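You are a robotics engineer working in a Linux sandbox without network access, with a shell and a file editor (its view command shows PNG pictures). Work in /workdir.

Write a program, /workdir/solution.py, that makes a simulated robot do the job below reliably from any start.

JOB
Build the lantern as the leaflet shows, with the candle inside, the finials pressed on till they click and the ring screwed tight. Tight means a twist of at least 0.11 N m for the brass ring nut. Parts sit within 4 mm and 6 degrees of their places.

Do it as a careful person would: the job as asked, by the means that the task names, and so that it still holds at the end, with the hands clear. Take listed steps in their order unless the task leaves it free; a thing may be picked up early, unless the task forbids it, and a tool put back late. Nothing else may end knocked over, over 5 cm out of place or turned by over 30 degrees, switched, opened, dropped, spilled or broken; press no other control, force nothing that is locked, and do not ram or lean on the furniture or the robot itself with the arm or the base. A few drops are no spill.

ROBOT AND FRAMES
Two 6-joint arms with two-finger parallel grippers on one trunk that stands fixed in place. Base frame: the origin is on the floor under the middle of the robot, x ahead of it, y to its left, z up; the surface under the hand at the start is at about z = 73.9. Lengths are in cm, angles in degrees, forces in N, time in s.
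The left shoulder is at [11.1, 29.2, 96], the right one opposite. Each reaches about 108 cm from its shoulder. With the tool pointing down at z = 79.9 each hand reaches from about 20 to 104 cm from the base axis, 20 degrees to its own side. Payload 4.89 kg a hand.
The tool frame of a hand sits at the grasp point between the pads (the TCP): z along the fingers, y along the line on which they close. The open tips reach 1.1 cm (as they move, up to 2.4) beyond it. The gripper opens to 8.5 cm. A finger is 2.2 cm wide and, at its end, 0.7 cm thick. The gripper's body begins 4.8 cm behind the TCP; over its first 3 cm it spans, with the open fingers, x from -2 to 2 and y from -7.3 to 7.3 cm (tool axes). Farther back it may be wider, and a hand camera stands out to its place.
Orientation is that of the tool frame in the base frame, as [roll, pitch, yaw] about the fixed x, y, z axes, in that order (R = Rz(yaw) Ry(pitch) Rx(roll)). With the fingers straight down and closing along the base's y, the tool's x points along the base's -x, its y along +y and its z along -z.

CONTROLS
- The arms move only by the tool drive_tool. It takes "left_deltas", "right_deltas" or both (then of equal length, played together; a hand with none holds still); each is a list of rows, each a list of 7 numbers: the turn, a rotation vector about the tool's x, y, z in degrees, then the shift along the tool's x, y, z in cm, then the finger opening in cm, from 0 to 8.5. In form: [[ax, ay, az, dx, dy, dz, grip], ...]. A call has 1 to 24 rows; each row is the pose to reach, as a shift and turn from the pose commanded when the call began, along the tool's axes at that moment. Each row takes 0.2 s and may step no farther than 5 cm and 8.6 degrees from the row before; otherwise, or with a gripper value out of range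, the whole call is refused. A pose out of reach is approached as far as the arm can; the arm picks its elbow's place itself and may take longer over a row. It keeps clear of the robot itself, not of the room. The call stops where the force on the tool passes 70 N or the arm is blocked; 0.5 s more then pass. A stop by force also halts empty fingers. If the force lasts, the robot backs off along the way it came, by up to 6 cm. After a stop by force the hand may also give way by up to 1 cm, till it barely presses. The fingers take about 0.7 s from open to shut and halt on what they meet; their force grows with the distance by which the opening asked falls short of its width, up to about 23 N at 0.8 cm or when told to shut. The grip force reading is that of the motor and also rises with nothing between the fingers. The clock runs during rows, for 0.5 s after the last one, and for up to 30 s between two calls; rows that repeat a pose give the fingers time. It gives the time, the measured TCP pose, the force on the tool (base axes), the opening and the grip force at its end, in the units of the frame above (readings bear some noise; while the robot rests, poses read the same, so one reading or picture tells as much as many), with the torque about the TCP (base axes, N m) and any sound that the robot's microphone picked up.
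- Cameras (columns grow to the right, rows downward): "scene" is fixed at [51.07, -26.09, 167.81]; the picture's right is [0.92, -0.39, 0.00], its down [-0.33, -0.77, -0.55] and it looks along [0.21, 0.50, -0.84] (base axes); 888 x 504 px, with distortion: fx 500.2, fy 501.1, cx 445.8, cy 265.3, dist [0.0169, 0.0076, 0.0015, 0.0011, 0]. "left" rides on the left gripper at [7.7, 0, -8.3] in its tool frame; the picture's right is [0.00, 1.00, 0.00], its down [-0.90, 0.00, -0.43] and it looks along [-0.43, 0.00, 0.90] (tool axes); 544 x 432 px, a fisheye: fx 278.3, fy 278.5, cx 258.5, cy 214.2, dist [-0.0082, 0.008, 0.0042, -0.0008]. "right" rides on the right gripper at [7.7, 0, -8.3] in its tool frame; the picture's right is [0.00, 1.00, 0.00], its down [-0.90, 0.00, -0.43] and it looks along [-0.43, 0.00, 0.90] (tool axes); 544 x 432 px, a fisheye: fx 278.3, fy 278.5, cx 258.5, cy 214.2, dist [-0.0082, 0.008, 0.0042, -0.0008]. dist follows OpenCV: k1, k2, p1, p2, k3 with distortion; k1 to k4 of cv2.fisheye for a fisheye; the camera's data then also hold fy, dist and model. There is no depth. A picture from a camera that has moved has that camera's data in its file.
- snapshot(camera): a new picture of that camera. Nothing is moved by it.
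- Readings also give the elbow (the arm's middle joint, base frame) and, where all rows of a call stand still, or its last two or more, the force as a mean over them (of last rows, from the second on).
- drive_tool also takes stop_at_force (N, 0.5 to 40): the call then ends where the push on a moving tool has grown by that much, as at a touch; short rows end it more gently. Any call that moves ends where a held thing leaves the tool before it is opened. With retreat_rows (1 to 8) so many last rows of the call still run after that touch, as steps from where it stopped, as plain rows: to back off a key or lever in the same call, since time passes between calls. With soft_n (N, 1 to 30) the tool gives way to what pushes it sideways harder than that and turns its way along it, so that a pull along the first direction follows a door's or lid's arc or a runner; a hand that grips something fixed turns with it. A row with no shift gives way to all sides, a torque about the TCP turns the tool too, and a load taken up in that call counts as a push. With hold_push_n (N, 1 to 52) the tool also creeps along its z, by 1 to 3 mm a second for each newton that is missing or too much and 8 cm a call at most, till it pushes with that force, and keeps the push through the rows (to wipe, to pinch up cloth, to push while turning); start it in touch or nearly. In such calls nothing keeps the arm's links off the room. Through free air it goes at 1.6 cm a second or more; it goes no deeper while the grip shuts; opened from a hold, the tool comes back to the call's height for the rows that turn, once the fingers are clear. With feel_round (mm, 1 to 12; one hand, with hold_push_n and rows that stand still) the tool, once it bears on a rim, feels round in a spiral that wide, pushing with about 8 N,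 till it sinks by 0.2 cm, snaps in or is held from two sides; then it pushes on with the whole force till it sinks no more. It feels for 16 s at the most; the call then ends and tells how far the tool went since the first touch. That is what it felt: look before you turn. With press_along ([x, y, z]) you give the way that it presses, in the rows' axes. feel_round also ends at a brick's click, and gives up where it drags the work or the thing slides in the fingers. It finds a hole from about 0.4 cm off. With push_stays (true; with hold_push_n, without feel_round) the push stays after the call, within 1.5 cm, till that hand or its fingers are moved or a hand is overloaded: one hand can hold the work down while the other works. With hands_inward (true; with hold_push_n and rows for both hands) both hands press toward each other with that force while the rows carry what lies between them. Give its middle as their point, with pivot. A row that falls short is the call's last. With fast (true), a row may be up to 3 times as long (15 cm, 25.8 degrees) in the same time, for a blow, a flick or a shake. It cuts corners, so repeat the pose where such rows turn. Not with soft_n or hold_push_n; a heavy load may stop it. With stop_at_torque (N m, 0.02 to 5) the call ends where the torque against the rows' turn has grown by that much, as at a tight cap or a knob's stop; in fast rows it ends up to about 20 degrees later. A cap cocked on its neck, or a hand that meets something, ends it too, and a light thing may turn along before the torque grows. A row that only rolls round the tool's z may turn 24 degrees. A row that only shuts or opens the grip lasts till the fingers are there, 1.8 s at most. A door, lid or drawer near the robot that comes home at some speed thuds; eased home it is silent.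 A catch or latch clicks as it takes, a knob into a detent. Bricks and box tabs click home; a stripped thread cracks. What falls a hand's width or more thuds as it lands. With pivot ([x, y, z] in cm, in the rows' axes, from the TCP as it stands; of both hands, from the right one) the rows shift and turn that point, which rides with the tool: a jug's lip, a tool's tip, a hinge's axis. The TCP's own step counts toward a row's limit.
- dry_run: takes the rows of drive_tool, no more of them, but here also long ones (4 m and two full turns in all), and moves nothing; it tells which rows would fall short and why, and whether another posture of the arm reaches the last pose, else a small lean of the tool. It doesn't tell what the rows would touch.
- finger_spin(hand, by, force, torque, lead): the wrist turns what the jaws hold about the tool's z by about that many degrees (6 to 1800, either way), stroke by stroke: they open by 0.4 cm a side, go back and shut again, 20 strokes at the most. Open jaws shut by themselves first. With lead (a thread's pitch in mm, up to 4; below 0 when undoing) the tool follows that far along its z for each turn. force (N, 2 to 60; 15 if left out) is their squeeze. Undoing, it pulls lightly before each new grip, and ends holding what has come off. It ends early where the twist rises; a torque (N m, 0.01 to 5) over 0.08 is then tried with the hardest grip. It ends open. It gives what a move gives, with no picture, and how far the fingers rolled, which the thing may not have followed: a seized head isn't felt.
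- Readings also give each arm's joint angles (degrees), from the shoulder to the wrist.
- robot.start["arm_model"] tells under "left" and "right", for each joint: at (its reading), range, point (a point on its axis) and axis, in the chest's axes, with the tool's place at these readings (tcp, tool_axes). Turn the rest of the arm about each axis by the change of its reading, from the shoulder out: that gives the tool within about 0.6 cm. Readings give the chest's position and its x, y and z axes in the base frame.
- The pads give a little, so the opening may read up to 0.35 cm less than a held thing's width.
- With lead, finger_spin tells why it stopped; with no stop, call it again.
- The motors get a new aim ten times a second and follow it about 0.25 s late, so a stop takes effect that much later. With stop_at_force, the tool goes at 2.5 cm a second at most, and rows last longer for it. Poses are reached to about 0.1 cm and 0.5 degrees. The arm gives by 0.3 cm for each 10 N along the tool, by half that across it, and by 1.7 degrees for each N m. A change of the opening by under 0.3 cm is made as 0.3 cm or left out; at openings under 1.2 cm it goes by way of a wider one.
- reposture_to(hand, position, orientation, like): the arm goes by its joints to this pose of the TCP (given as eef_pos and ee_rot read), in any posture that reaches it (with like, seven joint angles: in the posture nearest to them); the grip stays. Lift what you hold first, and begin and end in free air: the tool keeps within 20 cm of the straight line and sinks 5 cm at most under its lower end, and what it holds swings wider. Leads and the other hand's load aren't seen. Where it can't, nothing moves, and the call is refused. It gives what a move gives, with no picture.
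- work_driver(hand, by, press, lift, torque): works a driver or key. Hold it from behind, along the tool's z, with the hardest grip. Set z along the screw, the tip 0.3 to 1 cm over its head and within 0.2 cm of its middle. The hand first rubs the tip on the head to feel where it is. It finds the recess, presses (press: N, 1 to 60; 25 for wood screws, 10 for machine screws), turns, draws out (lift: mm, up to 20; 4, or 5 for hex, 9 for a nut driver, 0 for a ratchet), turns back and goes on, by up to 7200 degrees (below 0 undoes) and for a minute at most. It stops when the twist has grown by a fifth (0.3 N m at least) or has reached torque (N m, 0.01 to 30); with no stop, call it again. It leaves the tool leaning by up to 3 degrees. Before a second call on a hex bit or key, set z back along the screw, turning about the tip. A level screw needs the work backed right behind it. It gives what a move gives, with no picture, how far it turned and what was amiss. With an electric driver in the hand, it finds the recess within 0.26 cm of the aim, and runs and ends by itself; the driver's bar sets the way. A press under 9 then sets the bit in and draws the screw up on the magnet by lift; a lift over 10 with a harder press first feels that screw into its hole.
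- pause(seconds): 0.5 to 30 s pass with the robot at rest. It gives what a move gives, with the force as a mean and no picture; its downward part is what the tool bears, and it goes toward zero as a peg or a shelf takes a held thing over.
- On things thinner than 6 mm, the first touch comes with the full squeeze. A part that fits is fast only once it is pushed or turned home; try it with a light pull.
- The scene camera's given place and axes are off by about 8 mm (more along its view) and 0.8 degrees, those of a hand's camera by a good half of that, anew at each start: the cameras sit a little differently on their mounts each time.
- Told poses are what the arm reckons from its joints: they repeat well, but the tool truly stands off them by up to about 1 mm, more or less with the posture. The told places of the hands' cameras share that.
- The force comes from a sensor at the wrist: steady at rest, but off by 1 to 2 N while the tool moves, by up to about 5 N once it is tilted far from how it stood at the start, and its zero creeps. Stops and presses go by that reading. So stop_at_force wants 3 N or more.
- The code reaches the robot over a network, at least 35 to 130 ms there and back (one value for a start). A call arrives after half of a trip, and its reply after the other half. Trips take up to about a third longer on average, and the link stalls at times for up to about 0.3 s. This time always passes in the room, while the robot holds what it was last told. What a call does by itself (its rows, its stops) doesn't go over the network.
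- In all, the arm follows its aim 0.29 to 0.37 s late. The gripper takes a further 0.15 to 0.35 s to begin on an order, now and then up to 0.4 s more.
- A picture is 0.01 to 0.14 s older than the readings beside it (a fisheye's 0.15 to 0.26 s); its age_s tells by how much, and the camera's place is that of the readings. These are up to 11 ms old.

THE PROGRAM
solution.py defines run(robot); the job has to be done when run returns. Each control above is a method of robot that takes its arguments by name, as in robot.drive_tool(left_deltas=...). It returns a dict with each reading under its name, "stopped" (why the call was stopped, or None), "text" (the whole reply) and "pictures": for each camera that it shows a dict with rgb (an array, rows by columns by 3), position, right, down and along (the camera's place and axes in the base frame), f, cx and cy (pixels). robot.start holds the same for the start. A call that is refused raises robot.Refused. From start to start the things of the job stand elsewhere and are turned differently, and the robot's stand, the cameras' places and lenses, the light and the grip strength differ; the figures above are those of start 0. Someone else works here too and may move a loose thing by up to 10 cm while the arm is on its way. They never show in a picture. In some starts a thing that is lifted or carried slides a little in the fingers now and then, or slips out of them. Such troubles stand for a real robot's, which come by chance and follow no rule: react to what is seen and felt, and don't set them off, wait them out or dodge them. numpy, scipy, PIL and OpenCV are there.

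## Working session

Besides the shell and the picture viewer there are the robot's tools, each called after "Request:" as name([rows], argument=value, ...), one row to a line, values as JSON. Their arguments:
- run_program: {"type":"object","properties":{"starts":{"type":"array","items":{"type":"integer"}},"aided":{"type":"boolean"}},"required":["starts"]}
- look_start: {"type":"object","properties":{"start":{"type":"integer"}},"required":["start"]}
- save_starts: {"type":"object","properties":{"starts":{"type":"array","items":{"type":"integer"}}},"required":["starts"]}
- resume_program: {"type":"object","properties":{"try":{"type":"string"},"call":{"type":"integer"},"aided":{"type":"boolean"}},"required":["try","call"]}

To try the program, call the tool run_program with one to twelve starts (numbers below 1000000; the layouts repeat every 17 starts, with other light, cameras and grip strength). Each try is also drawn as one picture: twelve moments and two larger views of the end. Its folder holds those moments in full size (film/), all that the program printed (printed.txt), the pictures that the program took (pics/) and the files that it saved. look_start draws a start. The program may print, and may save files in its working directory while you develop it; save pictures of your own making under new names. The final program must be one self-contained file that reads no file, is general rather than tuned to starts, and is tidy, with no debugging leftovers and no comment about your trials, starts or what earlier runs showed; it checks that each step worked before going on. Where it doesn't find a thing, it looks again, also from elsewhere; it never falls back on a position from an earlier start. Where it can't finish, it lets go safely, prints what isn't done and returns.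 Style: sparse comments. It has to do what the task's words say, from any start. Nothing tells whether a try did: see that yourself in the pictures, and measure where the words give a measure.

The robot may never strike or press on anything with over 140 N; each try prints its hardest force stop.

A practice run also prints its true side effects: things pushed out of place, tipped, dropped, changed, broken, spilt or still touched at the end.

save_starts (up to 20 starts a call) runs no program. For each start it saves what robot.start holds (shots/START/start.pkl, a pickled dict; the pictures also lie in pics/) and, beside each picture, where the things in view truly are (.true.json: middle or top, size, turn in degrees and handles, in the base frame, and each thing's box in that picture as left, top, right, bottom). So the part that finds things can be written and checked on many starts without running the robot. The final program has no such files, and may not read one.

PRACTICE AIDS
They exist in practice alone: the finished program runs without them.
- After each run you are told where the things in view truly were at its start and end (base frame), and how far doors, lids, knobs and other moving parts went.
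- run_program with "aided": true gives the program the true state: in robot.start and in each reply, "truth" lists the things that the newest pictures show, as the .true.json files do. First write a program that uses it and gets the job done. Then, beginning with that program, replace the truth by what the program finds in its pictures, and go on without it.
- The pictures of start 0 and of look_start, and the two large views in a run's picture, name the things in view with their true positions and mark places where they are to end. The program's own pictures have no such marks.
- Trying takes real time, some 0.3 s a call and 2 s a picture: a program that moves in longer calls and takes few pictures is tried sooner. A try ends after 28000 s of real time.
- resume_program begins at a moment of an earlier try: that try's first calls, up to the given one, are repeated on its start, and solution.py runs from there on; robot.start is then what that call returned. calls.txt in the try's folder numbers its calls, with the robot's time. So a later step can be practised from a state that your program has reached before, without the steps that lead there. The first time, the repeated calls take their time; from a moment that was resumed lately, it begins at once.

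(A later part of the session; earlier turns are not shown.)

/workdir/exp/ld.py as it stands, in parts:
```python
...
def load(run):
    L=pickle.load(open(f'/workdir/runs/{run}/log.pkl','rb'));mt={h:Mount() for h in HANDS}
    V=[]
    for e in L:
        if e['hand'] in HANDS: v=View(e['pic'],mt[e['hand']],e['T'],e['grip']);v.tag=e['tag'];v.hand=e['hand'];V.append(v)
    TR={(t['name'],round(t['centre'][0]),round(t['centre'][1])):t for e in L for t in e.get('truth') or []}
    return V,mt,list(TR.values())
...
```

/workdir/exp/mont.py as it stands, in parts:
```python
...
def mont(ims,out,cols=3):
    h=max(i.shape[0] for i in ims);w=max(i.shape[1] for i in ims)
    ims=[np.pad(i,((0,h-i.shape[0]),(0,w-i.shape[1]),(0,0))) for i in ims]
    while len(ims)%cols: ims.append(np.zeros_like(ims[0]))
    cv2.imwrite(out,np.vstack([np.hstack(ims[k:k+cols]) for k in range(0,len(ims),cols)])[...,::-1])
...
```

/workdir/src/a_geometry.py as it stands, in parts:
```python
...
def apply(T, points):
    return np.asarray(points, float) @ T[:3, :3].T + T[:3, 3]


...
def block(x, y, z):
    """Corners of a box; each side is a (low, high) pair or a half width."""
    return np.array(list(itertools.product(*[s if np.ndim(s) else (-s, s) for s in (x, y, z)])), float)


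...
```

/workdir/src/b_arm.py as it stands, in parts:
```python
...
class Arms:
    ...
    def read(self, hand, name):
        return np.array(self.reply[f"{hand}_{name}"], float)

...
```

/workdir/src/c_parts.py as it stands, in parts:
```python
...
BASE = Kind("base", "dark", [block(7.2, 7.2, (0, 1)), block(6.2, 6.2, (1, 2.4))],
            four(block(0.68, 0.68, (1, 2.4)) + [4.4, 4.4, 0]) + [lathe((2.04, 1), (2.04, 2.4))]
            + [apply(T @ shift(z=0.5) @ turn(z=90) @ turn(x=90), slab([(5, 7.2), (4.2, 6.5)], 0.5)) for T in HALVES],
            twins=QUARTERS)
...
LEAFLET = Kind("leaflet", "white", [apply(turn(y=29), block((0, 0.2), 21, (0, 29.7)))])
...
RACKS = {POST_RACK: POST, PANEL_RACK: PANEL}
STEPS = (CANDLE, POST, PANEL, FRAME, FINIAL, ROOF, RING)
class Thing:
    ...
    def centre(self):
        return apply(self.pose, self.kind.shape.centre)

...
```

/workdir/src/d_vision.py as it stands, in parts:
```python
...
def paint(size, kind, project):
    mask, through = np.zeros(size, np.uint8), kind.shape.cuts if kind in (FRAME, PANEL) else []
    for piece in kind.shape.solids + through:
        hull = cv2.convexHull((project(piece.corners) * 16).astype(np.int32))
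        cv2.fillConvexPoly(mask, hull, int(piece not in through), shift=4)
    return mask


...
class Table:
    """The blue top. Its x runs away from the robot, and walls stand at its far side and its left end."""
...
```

```bash
cd /workdir && cat exp/collect.py exp/t7.py exp/ld.py exp/mock0.py exp/mock1.py exp/p.sh exp/mont.py
```

```text
import pickle
class Job:
    def __init__(self, robot):
        self.robot, self.arms = robot, Arms(robot)
        self.mounts = {name: Mount() for name in robot.start["pictures"]}
        self.log=[]
        self.table = Table([self.view(n, p) for n, p in robot.start["pictures"].items()], 74.0)
        x, y = self.table.half
        self.clutter = Boxes.around([block(x, y, (0, 17)), block((35 - x, x), y, (0, 27))]).at(self.table.pose)
        self.home = {}
        for hand in HANDS:
            q = np.array([[pan, -12, 112, 100, 90, 0] for pan in range(-15, 50, 5)], float)
            self.home[hand] = q[np.argmax(arm_boxes(hand, q)[0].clearance(self.table.boxes() + self.clutter, 4.0))]

    def view(self, name, picture, tag=''):
        self.log.append(dict(tag=tag,hand=name,pic=dict(picture),T=self.arms.tool(name) if name in HANDS else None,grip=8.5,q={h:self.arms.joints(h) for h in HANDS}))
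        if name in HANDS:
            return View(picture, self.mounts[name], self.arms.tool(name), self.arms.width(name))
        view = View(picture, self.mounts[name])
        for hand in HANDS:
            body = arm_boxes(hand, self.arms.joints(hand)[None])[0]
            for pose, half, pad in zip(body.poses[0], body.halves, body.pads):
                view.blank(view.open_area, apply(pose, block(*half + pad)))
        return view

    def space(self, hand):
        other = HANDS[hand == "left"]
        q = self.arms.joints(other)[None]
        body = arm_boxes(other, q)[0] + fingers(0, WIDE_OPEN).boxes.at(tool_at(other, q))
        return Space(hand, self.table, self.clutter, Boxes(body.poses[0], body.halves, body.pads + 2))

    def go(self, hand, q, rest=0):
        self.arms.follow(hand, self.space(hand).route(self.arms.joints(hand), q, fingers(WIDE_OPEN, WIDE_OPEN).boxes), rest)

    def look(self, hand, target, distance, used, novel, tag):
        poses = aimed(LEANINGS, LENS + distance * unit([-0.15, 0, 1]), target)
        q = joints_for(hand, poses)
        slant = angle(poses[:, :3, :3] @ [-0.15, 0, 1], -UP)
        cost = effort(q, self.arms.joints(hand)) + (slant / 18) ** 2
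        for T in used:
            cost += novel * (np.exp(-(gap(poses, T)[1] / 45) ** 2)+.5*np.exp(-(angle(poses[:, 2, :3], T[2, :3]) / 25) ** 2))
        for i in self.space(hand).best(q, cost, fingers(WIDE_OPEN, WIDE_OPEN).boxes):
            self.go(hand, q[i], 1)
            used.append(poses[i])
            r=self.robot.snapshot(camera=hand)
            print(tag,hand,target.round(),q[i].round(),slant[i].round(),self.arms.reply['time_s'],np.round(gap(self.arms.tool(hand),poses[i]),2))
            v=self.view(hand, r["pictures"][hand],tag);self.log[-1]['truth']=r.get('truth');return v
        print('no view',tag,hand,target.round())

def run(robot):
    j=Job(robot);used={h:[] for h in HANDS}
    try:
        j.go('left',j.home['left'])
        x,y=j.table.half
        spots=[apply(j.table.pose,[a-x,b*y,0]) for a,b in((14,-.72),(36,-.72),(36,-.24),(14,-.24),(14,.24),(36,.24),(36,.72),(14,.72))]
        near=lambda p:min(HANDS,key=lambda h:norm(MIRROR[h][:3,:3]@SHOULDER-p))
        for h in('right','left'):
            for p in spots:
                if near(p)==h: j.look(h,p,40,used[h],2,'survey')
            tr={t['name']:np.array(t['centre']) for e in j.log for t in e.get('truth') or []}
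            an=sorted([tr[n] for n in('lantern base','top frame','grooved post') if n in tr],key=lambda p:norm(MIRROR[h][:3,:3]@SHOULDER-p)+.6*p[2])
            for k in range(4): j.look(h,an[0]*[1,1,0]+[0,0,76],28.5,used[h],5,'calib')
            j.go(h,j.home[h])
    except Failed as e: print('FAILED',e)
    pickle.dump(j.log,open('log.pkl','wb'));print(' '*3000)
exec(open('exp/ld.py').read())
NM={BASE:'lantern base',FRAME:'top frame',ROOF:'lantern roof',CANDLE:'battery candle',FINIAL:'pointed finial',POST:'grooved post',PANEL:'lantern panel'}
def near(t,TR):
    c=[x for x in TR if x['name']==NM.get(t.kind)]
    return min(c,key=lambda x:norm(x['centre']-t.centre)) if c else None
def err(t,TR):
    x=near(t,TR);return f"{t.centre-x['centre']} {wrap(bearing(t.pose[:3,0])-x['yaw'],90):.1f}" if x else ''
OUT={}
for s in eval(sys.argv[1]):
    V,mt,TR=load(f'017_start{s}');t0=time.time();t=Table(V,74.);ch=Chart(V,t);T={}
    for k in(LEAFLET,BASE,POST_RACK,PANEL_RACK,FRAME):
        T[k]=ch.guesses(k)[0];ch.explain(T[k])
    G={k:[T[k]]+[Thing(p,T[k].pose@S) for S in k.seats] for k,p in RACKS.items()}
    an=[T[BASE],T[FRAME]]+G[POST_RACK]+G[PANEL_RACK];allt=an+[T[LEAFLET]]
    pl=[sliding(a) for a in an[:2]]+[sliding(*g) for g in G.values()]+[Play([m],[.6]*6,np.eye(4)) for m in mt.values()]+[Play(allt+[t],[0,0,2,0,0,0],np.eye(4))]
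    fit(V,an,pl,allt,(16,14,12,10,8,6,4,4),True);fit(V,allt[-1:],[sliding(allt[-1])],allt,(12,8,6,4),True)
    b=T[BASE];b.pose=max((b.pose@Q for Q in QUARTERS[:2]),key=lambda P:support([Edges(v,Thing(BASE,P),allt[1:]) for v in V]))
    q=fit(V,an,pl,allt,(3,2,2,2))
    print('START',s,np.round(q,2),round(t.height-truez(TR),2),[err(a,TR) for a in an[:2]+an[3:4]+an[-1:]],round(time.time()-t0,1))
    t=Table(V,t.height);ch=Chart(V,t,allt)
    for w,p in ch.patches():
        sp=Spot(V,p+UP,allt);R=[]
        for k in(ROOF,CANDLE,RING,FINIAL):
            for r in range(len(k.rests)):
                c=[(sp.judge(g),g) for g in ch.guesses(k,r,w)[:6]]
                if c: j,g=max(c,key=lambda c:c[0][0]);fit(sp.views,[g],[sliding(g)],allt,(5,3),True);j=sp.judge(g);R.append((round(j[0],2),k.name,r,j[2],g))
        R.sort(key=lambda r:-r[0])
        if R: print(*R[0][:4],err(R[0][4],TR)[:12],*[r[0] for r in R[1:2]],end=' | ');allt.append(R[0][4])
    OUT[s]=dict(mt={h:m.pose for h,m in mt.items()},table=(t.pose,t.half),things=[(a.kind.name,a.pose) for a in allt])
    print(round(time.time()-t0,1))
pickle.dump(OUT,open('exp/found.pkl','wb'))
import glob,pickle,sys,json,time
for f in sorted(glob.glob('/workdir/src/*.py')): exec(compile(open(f).read(),f,'exec'))
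sys.path.insert(0,'/workdir/exp')
from mont import mont
np.set_printoptions(precision=2,suppress=True,linewidth=200)
def show(T): return f'{T[:3,3]} {turn_of(T)}'
def load(run):
    L=pickle.load(open(f'/workdir/runs/{run}/log.pkl','rb'));mt={h:Mount() for h in HANDS}
    V=[]
    for e in L:
        if e['hand'] in HANDS: v=View(e['pic'],mt[e['hand']],e['T'],e['grip']);v.tag=e['tag'];v.hand=e['hand'];V.append(v)
    TR={(t['name'],round(t['centre'][0]),round(t['centre'][1])):t for e in L for t in e.get('truth') or []}
    return V,mt,list(TR.values())
def truez(TR): return np.mean([t['centre'][2]-t['size'][2]/2 for t in TR if t['name'] in('lantern base','top frame')])
exec(open('exp/ld.py').read());exec(open('exp/collect.py').read())
import os;os.chdir('/tmp')
class Mock:
    class Refused(Exception): pass
    def __init__(s,k):
        s.start=pickle.load(open(f'/workdir/shots/{k}/start.pkl','rb'));s.r=dict(s.start);a=Arms(s);s.T={h:a.tool(h) for h in HANDS}
    def drive_tool(s,**kw):
        for h in HANDS:
            rows=kw.get(h+'_deltas')
            if not rows: continue
            assert len(rows)<=24
            A=P=s.T[h]
            for r in rows:
                T=A@shift(*r[3:6])@turn(*r[:3]);d,a=gap(P,T);assert d<=5 and a<=8.6,(d,a);P=T
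            s.T[h]=T;s.r['time_s']=round(s.r['time_s']+.2*len(rows)+.6,1)
            s.r[h+'_eef_pos']=T[:3,3];s.r[h+'_ee_rot']=Rotation.from_matrix(T[:3,:3]).as_euler('xyz',degrees=True);s.r[h+'_joint angles']=np.insert(joints_for(h,T),2,0)
        return s.r
    def snapshot(s,camera):
        return dict(pictures=s.start['pictures'],truth=s.truth)
for k in eval(sys.argv[1]):
    m=Mock(k);m.truth=[x for f in glob.glob(f'/workdir/shots/{k}/pics/*.true.json') for x in json.load(open(f))['things']]
    t0=time.time();run(m);print(k,'cpu',round(time.time()-t0,1),m.r['time_s'])
import sys;arg=sys.argv[1];sys.argv[1]='[]'
exec(open('exp/mock0.py').read())
L=pickle.load(open(f'/workdir/runs/{arg}/log.pkl','rb'))
m=Mock(0);m.start['pictures']={e['hand']:e['pic'] for e in L[:3]}
for h in HANDS:
    q=L[0]['q'][h];T=m.T[h]=tool_at(h,q)
    for r in(m.r,m.start): r[h+'_eef_pos']=T[:3,3];r[h+'_ee_rot']=Rotation.from_matrix(T[:3,:3]).as_euler('xyz',degrees=True);r[h+'_joint angles']=np.insert(q,2,0)
m.truth=[t for e in L for t in e.get('truth') or []]
old=Space.route
def route(s,a,b,c):
    print('  route',a.round(),b.round(),s.room(np.array([a,b]),c,True));r=old(s,a,b,c);print('   ',[x.round() for x in r[1:-1]]);return r
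Space.route=route
run(m)
d=$(ls -d /workdir/runs/*|tail -1); sed 's/err \[[^]]*\] \[[^]]*\]//' $d/printed.txt | grep -v 'hand): force'| grep -v '^ *$' | cut -c1-${1:-260}; echo $d; tail -1 $d/calls.txt | cut -c1-200
import sys,pickle,cv2,numpy as np
def mont(ims,out,cols=3):
    h=max(i.shape[0] for i in ims);w=max(i.shape[1] for i in ims)
    ims=[np.pad(i,((0,h-i.shape[0]),(0,w-i.shape[1]),(0,0))) for i in ims]
    while len(ims)%cols: ims.append(np.zeros_like(ims[0]))
    cv2.imwrite(out,np.vstack([np.hstack(ims[k:k+cols]) for k in range(0,len(ims),cols)])[...,::-1])
if __name__=='__main__':
    L=pickle.load(open(sys.argv[1]+'/log.pkl','rb'))
    idx=eval(sys.argv[2]);sc=float(sys.argv[3]);cols=int(sys.argv[4])
    ims=[]
    for i in idx:
        im=L[i]['pic']['rgb']
        if len(sys.argv)>5:
            x0,y0,x1,y1=eval(sys.argv[5]);im=im[y0:y1,x0:x1]
        im=cv2.resize(im,None,fx=sc,fy=sc,interpolation=cv2.INTER_CUBIC if sc>1 else cv2.INTER_AREA)
        cv2.putText(im,f"{i} {L[i]['tag']}",(5,15),0,.5,(255,255,0),1);ims.append(im)
    mont(ims,'v/a.png',cols)
```

View /workdir/start0/pics/000_scene.png

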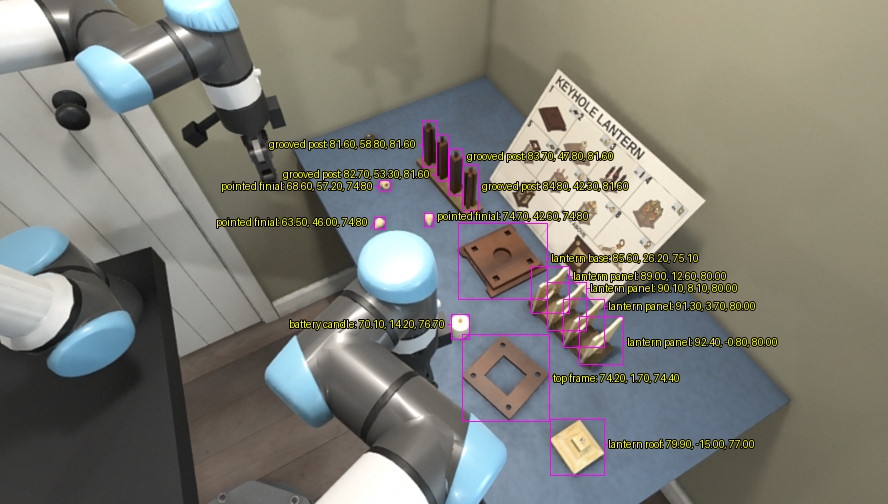

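```bash
cd /workdir && ls runs && cat exp/lib0.py && cat exp/e5.py | head -120
```

```text
002_start8
003_start8
004_start8
005_start8
006_start8
007_start8
008_start8
009_start8
010_start8
011_start8
012_start8
013_start8
014_start8
015_start8
016_start25
016_start42
016_start8
017_start17
017_start18
017_start19
017_start20
017_start21
017_start22
017_start23
017_start24
017_start26
017_start27
017_start28
017_start29
import numpy as np, cv2, pickle, time
from scipy.spatial.transform import Rotation as Rot
np.set_printoptions(precision=2,suppress=True,linewidth=200)
def rv(v): return Rot.from_rotvec(np.radians(v)).as_matrix()
def vr(R): return np.degrees(Rot.from_matrix(R).as_rotvec())
def Rz(a): return rv([0,0,a])
def Ry(a): return rv([0,a,0])
def Rx(a): return rv([a,0,0])
DOWN=np.diag([-1.,1,-1])
def pose(p=(0,0,0),R=None):
    T=np.eye(4);T[:3,3]=p
    if R is not None:T[:3,:3]=R
    return T
inv=np.linalg.inv
class Bot:
    def __init__(s,robot):
        s.r=robot;s.last=robot.start;s.cmd={h:s.meas(h) for h in('left','right')}
        s.grip={h:min(8.5,s.last[h+'_grip_width']) for h in s.cmd};s.log=[]
        for h in s.cmd:
            if s.last[h+'_grip_force']>5: s.grip[h]=0
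    def meas(s,h):
        return pose(s.last[h+'_eef_pos'],Rot.from_euler('xyz',s.last[h+'_ee_rot'],degrees=True).as_matrix())
    def go(s,h,*Ts,grip=None,v=4.5,w=8,hold=2,show=True,**kw):
        if grip is not None:s.grip[h]=grip
        P=[];A=s.cmd[h]
        for B in Ts:
            d=B[:3,3]-A[:3,3];r=vr(A[:3,:3].T@B[:3,:3])
            n=int(max(1,np.ceil(np.linalg.norm(d)/v),np.ceil(np.linalg.norm(r)/w)))
            P+=[pose(A[:3,3]+d*k/n,A[:3,:3]@rv(r*k/n)) for k in range(1,n+1)];A=B
        P+=[A]*hold
        for i in range(0,len(P),24):
            rows=[]
            for T in P[i:i+24]:
                D=inv(s.cmd[h])@T;rows.append([*map(float,vr(D[:3,:3])),*map(float,D[:3,3]),float(s.grip[h])])
            s.last=s.r.drive_tool(**{h+'_deltas':rows},**kw)
            s.cmd[h]=T
            if s.last['stopped'] or any('out of reach' in k for k in s.last):
                print('STOPPED',str(s.last['stopped']).replace("the commanded pose now lies on the row's line, as far along as the tool got",'').replace('the force on the tool changed by as much as was asked','force'));s.cmd[h]=s.meas(h);break
        if 'hold_push_n' in kw or 'soft_n' in kw: s.cmd[h]=s.meas(h)
        if show:s.show(h)
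        return s.last
    def show(s,h):
        M=s.meas(h)
        print('t',s.last['time_s'],h,M[:3,3],'err',M[:3,3]-s.cmd[h][:3,3],vr(M[:3,:3]@s.cmd[h][:3,:3].T),'F',s.last[h+'_wrist_force'],'g',s.last[h+'_grip_width'],s.last[h+'_grip_force'],[ (k,v) for k,v in s.last.items() if k not in s.r.start and k not in('truth',) and 'joints allow' not in k and 'mean force' not in k and 'stopped in' not in k] or '')
    def snap(s,h,tag=''):
        r=s.r.snapshot(camera=h)
        s.log.append(dict(tag=tag,hand=h,pic=dict(r['pictures'][h]),T=s.meas(h) if h!='scene' else None,truth=r.get('truth'),grip=s.last.get(h+'_grip_width')))
        return r
    def save(s): pickle.dump(s.log,open('log.pkl','wb'))
CAM=np.array([7.7,0,-8.3]);AL=np.array([-.43,0,.903])
def view(p,d,yaw=0,tilt=0,off=8):
    R=Rz(yaw)@Ry(-tilt)@DOWN
    a=Ry(off)@AL
    return pose(np.array(p)-R@(CAM+d*a),R)

def D(p,yaw=0,tilt=0): return pose(p,Rz(yaw)@Ry(-tilt)@DOWN)
def back(T,d): return T@pose([0,0,-d])
def up(T,d): return pose([0,0,d])@T
def trim(b,h,T):
    b.go(h,b.cmd[h]@inv(b.meas(h))@T,show=0);b.cmd[h]=b.meas(h)
def put(b,h,T,depth,opening):
    b.go(h,up(T,depth+1.1),show=0);trim(b,h,up(T,depth+1))
    b.go(h,up(T,-.3),v=.3,stop_at_force=5);print('left over',b.meas(h)[2,3]-T[2,3])
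    if b.meas(h)[2,3]-T[2,3]>1.0:
        b.go(h,b.cmd[h],hold_push_n=8,feel_round=4)
        b.go(h,up(b.cmd[h],T[2,3]-b.cmd[h][2,3]-.3),v=.3,stop_at_force=5);print('left over',b.meas(h)[2,3]-T[2,3])
    b.go(h,b.cmd[h],grip=opening,show=0)
def run(robot):
    b=Bot(robot);l,r='left','right';z=74.54
    B=pose([76.72,6.05,z],Rz(-67.55))
    def at(x,y,h): return (B@[x,y,h,1])[:3]
    off=pose([0.05,0,-1.95])
    G=D([64.15,30.29,z+.97],2,28)@off
    b.go(l,up(G,20),up(G,3),grip=3.6,show=0);trim(b,l,up(G,3));b.snap(l,'pre');b.go(l,G,v=1);b.go(l,G,grip=0);b.snap(l,'got');b.go(l,up(G,3),v=1,show=0);b.snap(l,'up')
    T=D(at(-4.4,-4.4,14.6+1.25),-20,85)@off
    b.go(l,up(G,22),up(T,7),up(T,2),show=0);trim(b,l,up(T,2));b.snap(l,'over')
    b.go(r,view(at(-4.4,-4.4,16),24,60,55),show=0);b.snap(r,'side')
    b.go(l,up(T,-.2),v=.15,stop_at_force=5);print('left',b.meas(l)[2,3]-T[2,3]);b.snap(r,'touch')
    b.go(l,b.cmd[l],grip=3.5,show=0);b.go(l,up(b.cmd[l],6),show=0);b.snap(r,'let go')
    P=D(at(-4.4,-4.4,14.6+2.7+2.4),-20)@pose([0,.35,0])
    b.go(l,up(P,7),up(P,1.5),grip=0,show=0);b.go(l,up(P,-.2),v=.2,stop_at_force=4);print('left',b.meas(l)[2,3]-P[2,3])
    for f in (10,20,35):
        b.go(l,b.cmd[l],hold_push_n=f,hold=6);print('left',b.meas(l)[2,3]-P[2,3])
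    b.go(l,up(P,8),show=0);b.snap(r,'pressed');b.go(l,D([65,30,100]),show=0)
    G=D([72.62,-34.73,z+3.7+2.4],-21)
    b.go(r,D([62,-20,104]),up(G,4),grip=4.5,show=0);b.go(r,G,v=1.5,show=0);b.go(r,G,grip=0,show=0);T=D(at(0,0,13.9+6.1),22.45);b.go(r,up(G,22),up(T,8),show=0);put(b,r,T,.7,5);b.go(r,up(T,8),grip=8.5,show=0)
    b.go(r,view(at(0,0,20),24,50,60),show=0)
    b.save();print(' '*3000)
```

```bash
cd /workdir && cat exp/e7.py exp/e8.py exp/e9.py | cut -c1-260
```

```text
def run(robot):
    b=Bot(robot);l,r='left','right';z=74.54
    B=pose([76.72,6.05,z],Rz(-67.55))
    def at(x,y,h): return (B@[x,y,h,1])[:3]
    RG=pose([68.28,38.44,75.68],rv([100.4,9.6,6.8]));c=(RG@[0,0,2.9,1])[:3];yaw=np.degrees(np.arctan2(RG[1,2],RG[0,2]))
    off=pose([0.3,0,-2.02]);G=D([c[0],c[1],z+.56],yaw,-8)@off
    H=D([72.62,-34.73,z+3.7+2.4],-21)
    b.go(r,up(H,24),up(H,4),grip=4.5,show=0);b.go(r,H,v=1.5,show=0);b.go(r,H,grip=0,show=0);T=D(at(0,0,13.9+6.1),22.45);b.go(r,up(H,22),up(T,8),show=0);put(b,r,T,.7,5);b.go(r,up(T,8),grip=8.5,show=0)
    b.go(r,view(at(0,0,20),24,65,60),show=0)
    b.go(l,up(G,24),up(G,3),grip=5,show=0);trim(b,l,up(G,3));b.go(l,G,v=.5,show=0);b.go(l,G,grip=0);b.go(l,up(G,3),v=1,show=0)
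    T=D(at(0,0,19+2.9),-25,93)@off
    b.go(l,up(G,30),up(T,14));b.go(l,up(T,2),v=2);trim(b,l,up(T,2));b.snap(r,'over')
    b.go(l,up(T,-.2),v=.15,stop_at_force=4);print('left',b.meas(l)[2,3]-T[2,3]);b.snap(r,'touch');b.snap(l,'touch')
    b.go(l,b.cmd[l],grip=5,show=0);b.go(l,up(b.cmd[l],12),show=0);b.snap(r,'let go')
    P=D(at(0,0,19+.7+2.9+1.2),-25)
    b.go(l,up(P,8),up(P,3),show=0);b.snap(l,'top');b.go(l,P,v=1,show=0);b.go(l,P,grip=0);b.snap(r,'regrip')
    for k in range(2):
        b.last=robot.finger_spin(hand=l,by=1800,force=25,torque=0.15,lead=1.0);b.cmd[l]=b.meas(l);b.show(l);print(b.last['stopped'],b.last['left_torque'],b.last['left_ee_rot']);b.snap(r,'spun')
    b.save();print(' '*3000)
def run(robot):
    b=Bot(robot);l,r='left','right';z=74.54
    B=pose([76.72,6.05,z],Rz(-67.55))
    def at(x,y,h): return (B@[x,y,h,1])[:3]
    RG=pose([68.28,38.44,75.68],rv([100.4,9.6,6.8]));c=(RG@[0,0,2.9,1])[:3];yaw=np.degrees(np.arctan2(RG[1,2],RG[0,2]))+180
    off=pose([-0.76,0,-2.0]);G=D([c[0],c[1],z+.56],yaw,36)@off
    b.go(l,up(G,24),up(G,3),grip=5,show=0);trim(b,l,up(G,3));b.go(l,G,v=.5,show=0);b.go(l,G,grip=0);b.go(l,up(G,4),v=1,show=0)
    T=D([c[0],c[1]+4,z+2.9],yaw,36-100.8)@off
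    b.go(l,up(T,2),v=2);trim(b,l,up(T,1))
    b.go(l,up(T,-.2),v=.15,stop_at_force=4);print('left',b.meas(l)[2,3]-T[2,3]);b.snap(l,'touch')
    b.go(l,b.cmd[l],grip=5,show=0);b.go(l,up(b.cmd[l],10),show=0)
    P=D([c[0],c[1]+4,z+2.0+2.4],yaw-90)
    b.go(l,up(P,8),up(P,4),grip=3,show=0);trim(b,l,up(P,3.5));b.snap(l,'top');b.go(l,P,v=1,show=0);b.go(l,P,grip=0);b.go(l,up(P,24));b.snap(l,'held')
    T=D(at(0,0,19+4.4),80)
    b.go(l,up(T,5),up(T,1.6),show=0);trim(b,l,up(T,1.5));b.go(l,up(T,0),v=.15,stop_at_force=4);b.snap(r,'touch')
    def rep(): print('   h',round(b.meas(l)[2,3]-T[2,3],3),b.last['left_ee_rot'],b.last['left_torque'],b.last['left_joint angles'][-1])
    rep()
    for k in range(14):
        A=b.cmd[l]
        b.go(l,A@pose(R=Rz(90)),A@pose(R=Rz(180)),w=15,hold=0,hold_push_n=6,stop_at_torque=0.06);rep()
        if k%3==0:b.snap(r,'turn')
        if b.last['stopped']:break
        zz=b.meas(l)[2,3]-T[2,3]
        b.go(l,b.cmd[l],grip=5,show=0)
        b.go(l,up(T,zz)@pose(R=Rz(90)),up(T,zz),w=8,show=0,hold=1);b.go(l,b.cmd[l],grip=0,hold=0)
    for k in range(10):
        b.go(l,b.cmd[l]@pose(R=Rz(4)),w=2,hold=3,hold_push_n=15);rep()
        if abs(b.last['left_torque'][2])>.3:break
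    b.snap(r,'tight')
    b.go(l,b.cmd[l],grip=5);rep();b.go(l,up(b.cmd[l],8))
    b.save();print(' '*3000)
def run(robot):
    t0=time.time()
    b=Bot(robot);l,r='left','right'
    t=[x for x in robot.start['truth'] if x['name']=='lantern base']
    if t: c=t[0]['centre'];yaw=t[0]['yaw'];z=c[2]-1.2
    else: return
    B=pose([c[0],c[1],z],Rz((yaw+45)%90-45))
    G=B@D([0,-3.96,1.2+2.25])
    b.go(r,up(G,22),up(G,3),grip=6,show=0);b.go(r,G,v=1,stop_at_force=5);b.go(r,G,grip=0);b.go(r,up(G,4),v=1);b.snap(r,'held')
    T=pose([-9,2,0])@B@pose(R=Rz(40))@inv(B)@G
    b.go(r,up(T,4),v=2);b.snap(r,'held');b.go(r,up(T,-.3),v=.4,stop_at_force=5);b.go(r,b.cmd[r],grip=6);b.go(r,up(T,10))
    b.save();print('real',t0,time.time());print(' '*3000)
```

```bash
cd /workdir && cat > exp/plot.py <<'E'
exec(open('/workdir/exp/ld.py').read())
KINDS={k.name:k for k in (BASE,LEAFLET,*RACKS,*STEPS)}
def world(s):
    F=pickle.load(open('/workdir/exp/found.pkl','rb'))[s]
    t=Table.__new__(Table);t.pose,t.half=F['table']
    return t,[Thing(KINDS[n],P) for n,P in F['things']]
def draw(t,things,label='',S=3.2,extra=()):
    im=np.full((int(105*S),int(150*S),3),255,np.uint8)
    px=lambda p:np.c_[(90-p[:,1])*S,(135-p[:,0])*S]
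    cv2.fillConvexPoly(im,cv2.convexHull(px(apply(t.pose,block(*t.half,0))).astype(np.int32)),(190,210,240))
    col=dict(dark=(90,40,20),pale=(220,170,60),white=(255,255,255),brass=(255,0,0),oak=(150,120,80))
    for a in sorted(things,key=lambda a:a.centre[2]):
        im[paint(im.shape[:2],a.kind,lambda c:px(apply(a.pose,c)))>0]=col[a.kind.colour]
    for a in extra: cv2.polylines(im,[cv2.convexHull(px(apply(a.pose,a.kind.shape.corners)).astype(np.int32))],True,(0,160,0),1)
    for y in(-42,42): cv2.circle(im,tuple(px(np.array([[6,y]]))[0].astype(int)),int(87*S),(0,0,0),1)
    cv2.putText(im,str(label),(5,15),0,.5,(0,0,0));return im
if __name__=='__main__' and sys.argv[0].endswith('plot.py'):
    mont([draw(*world(s),s) for s in pickle.load(open('exp/found.pkl','rb'))],'v/a.png',4)
E
python exp/plot.py
```

```text
(no output)
```

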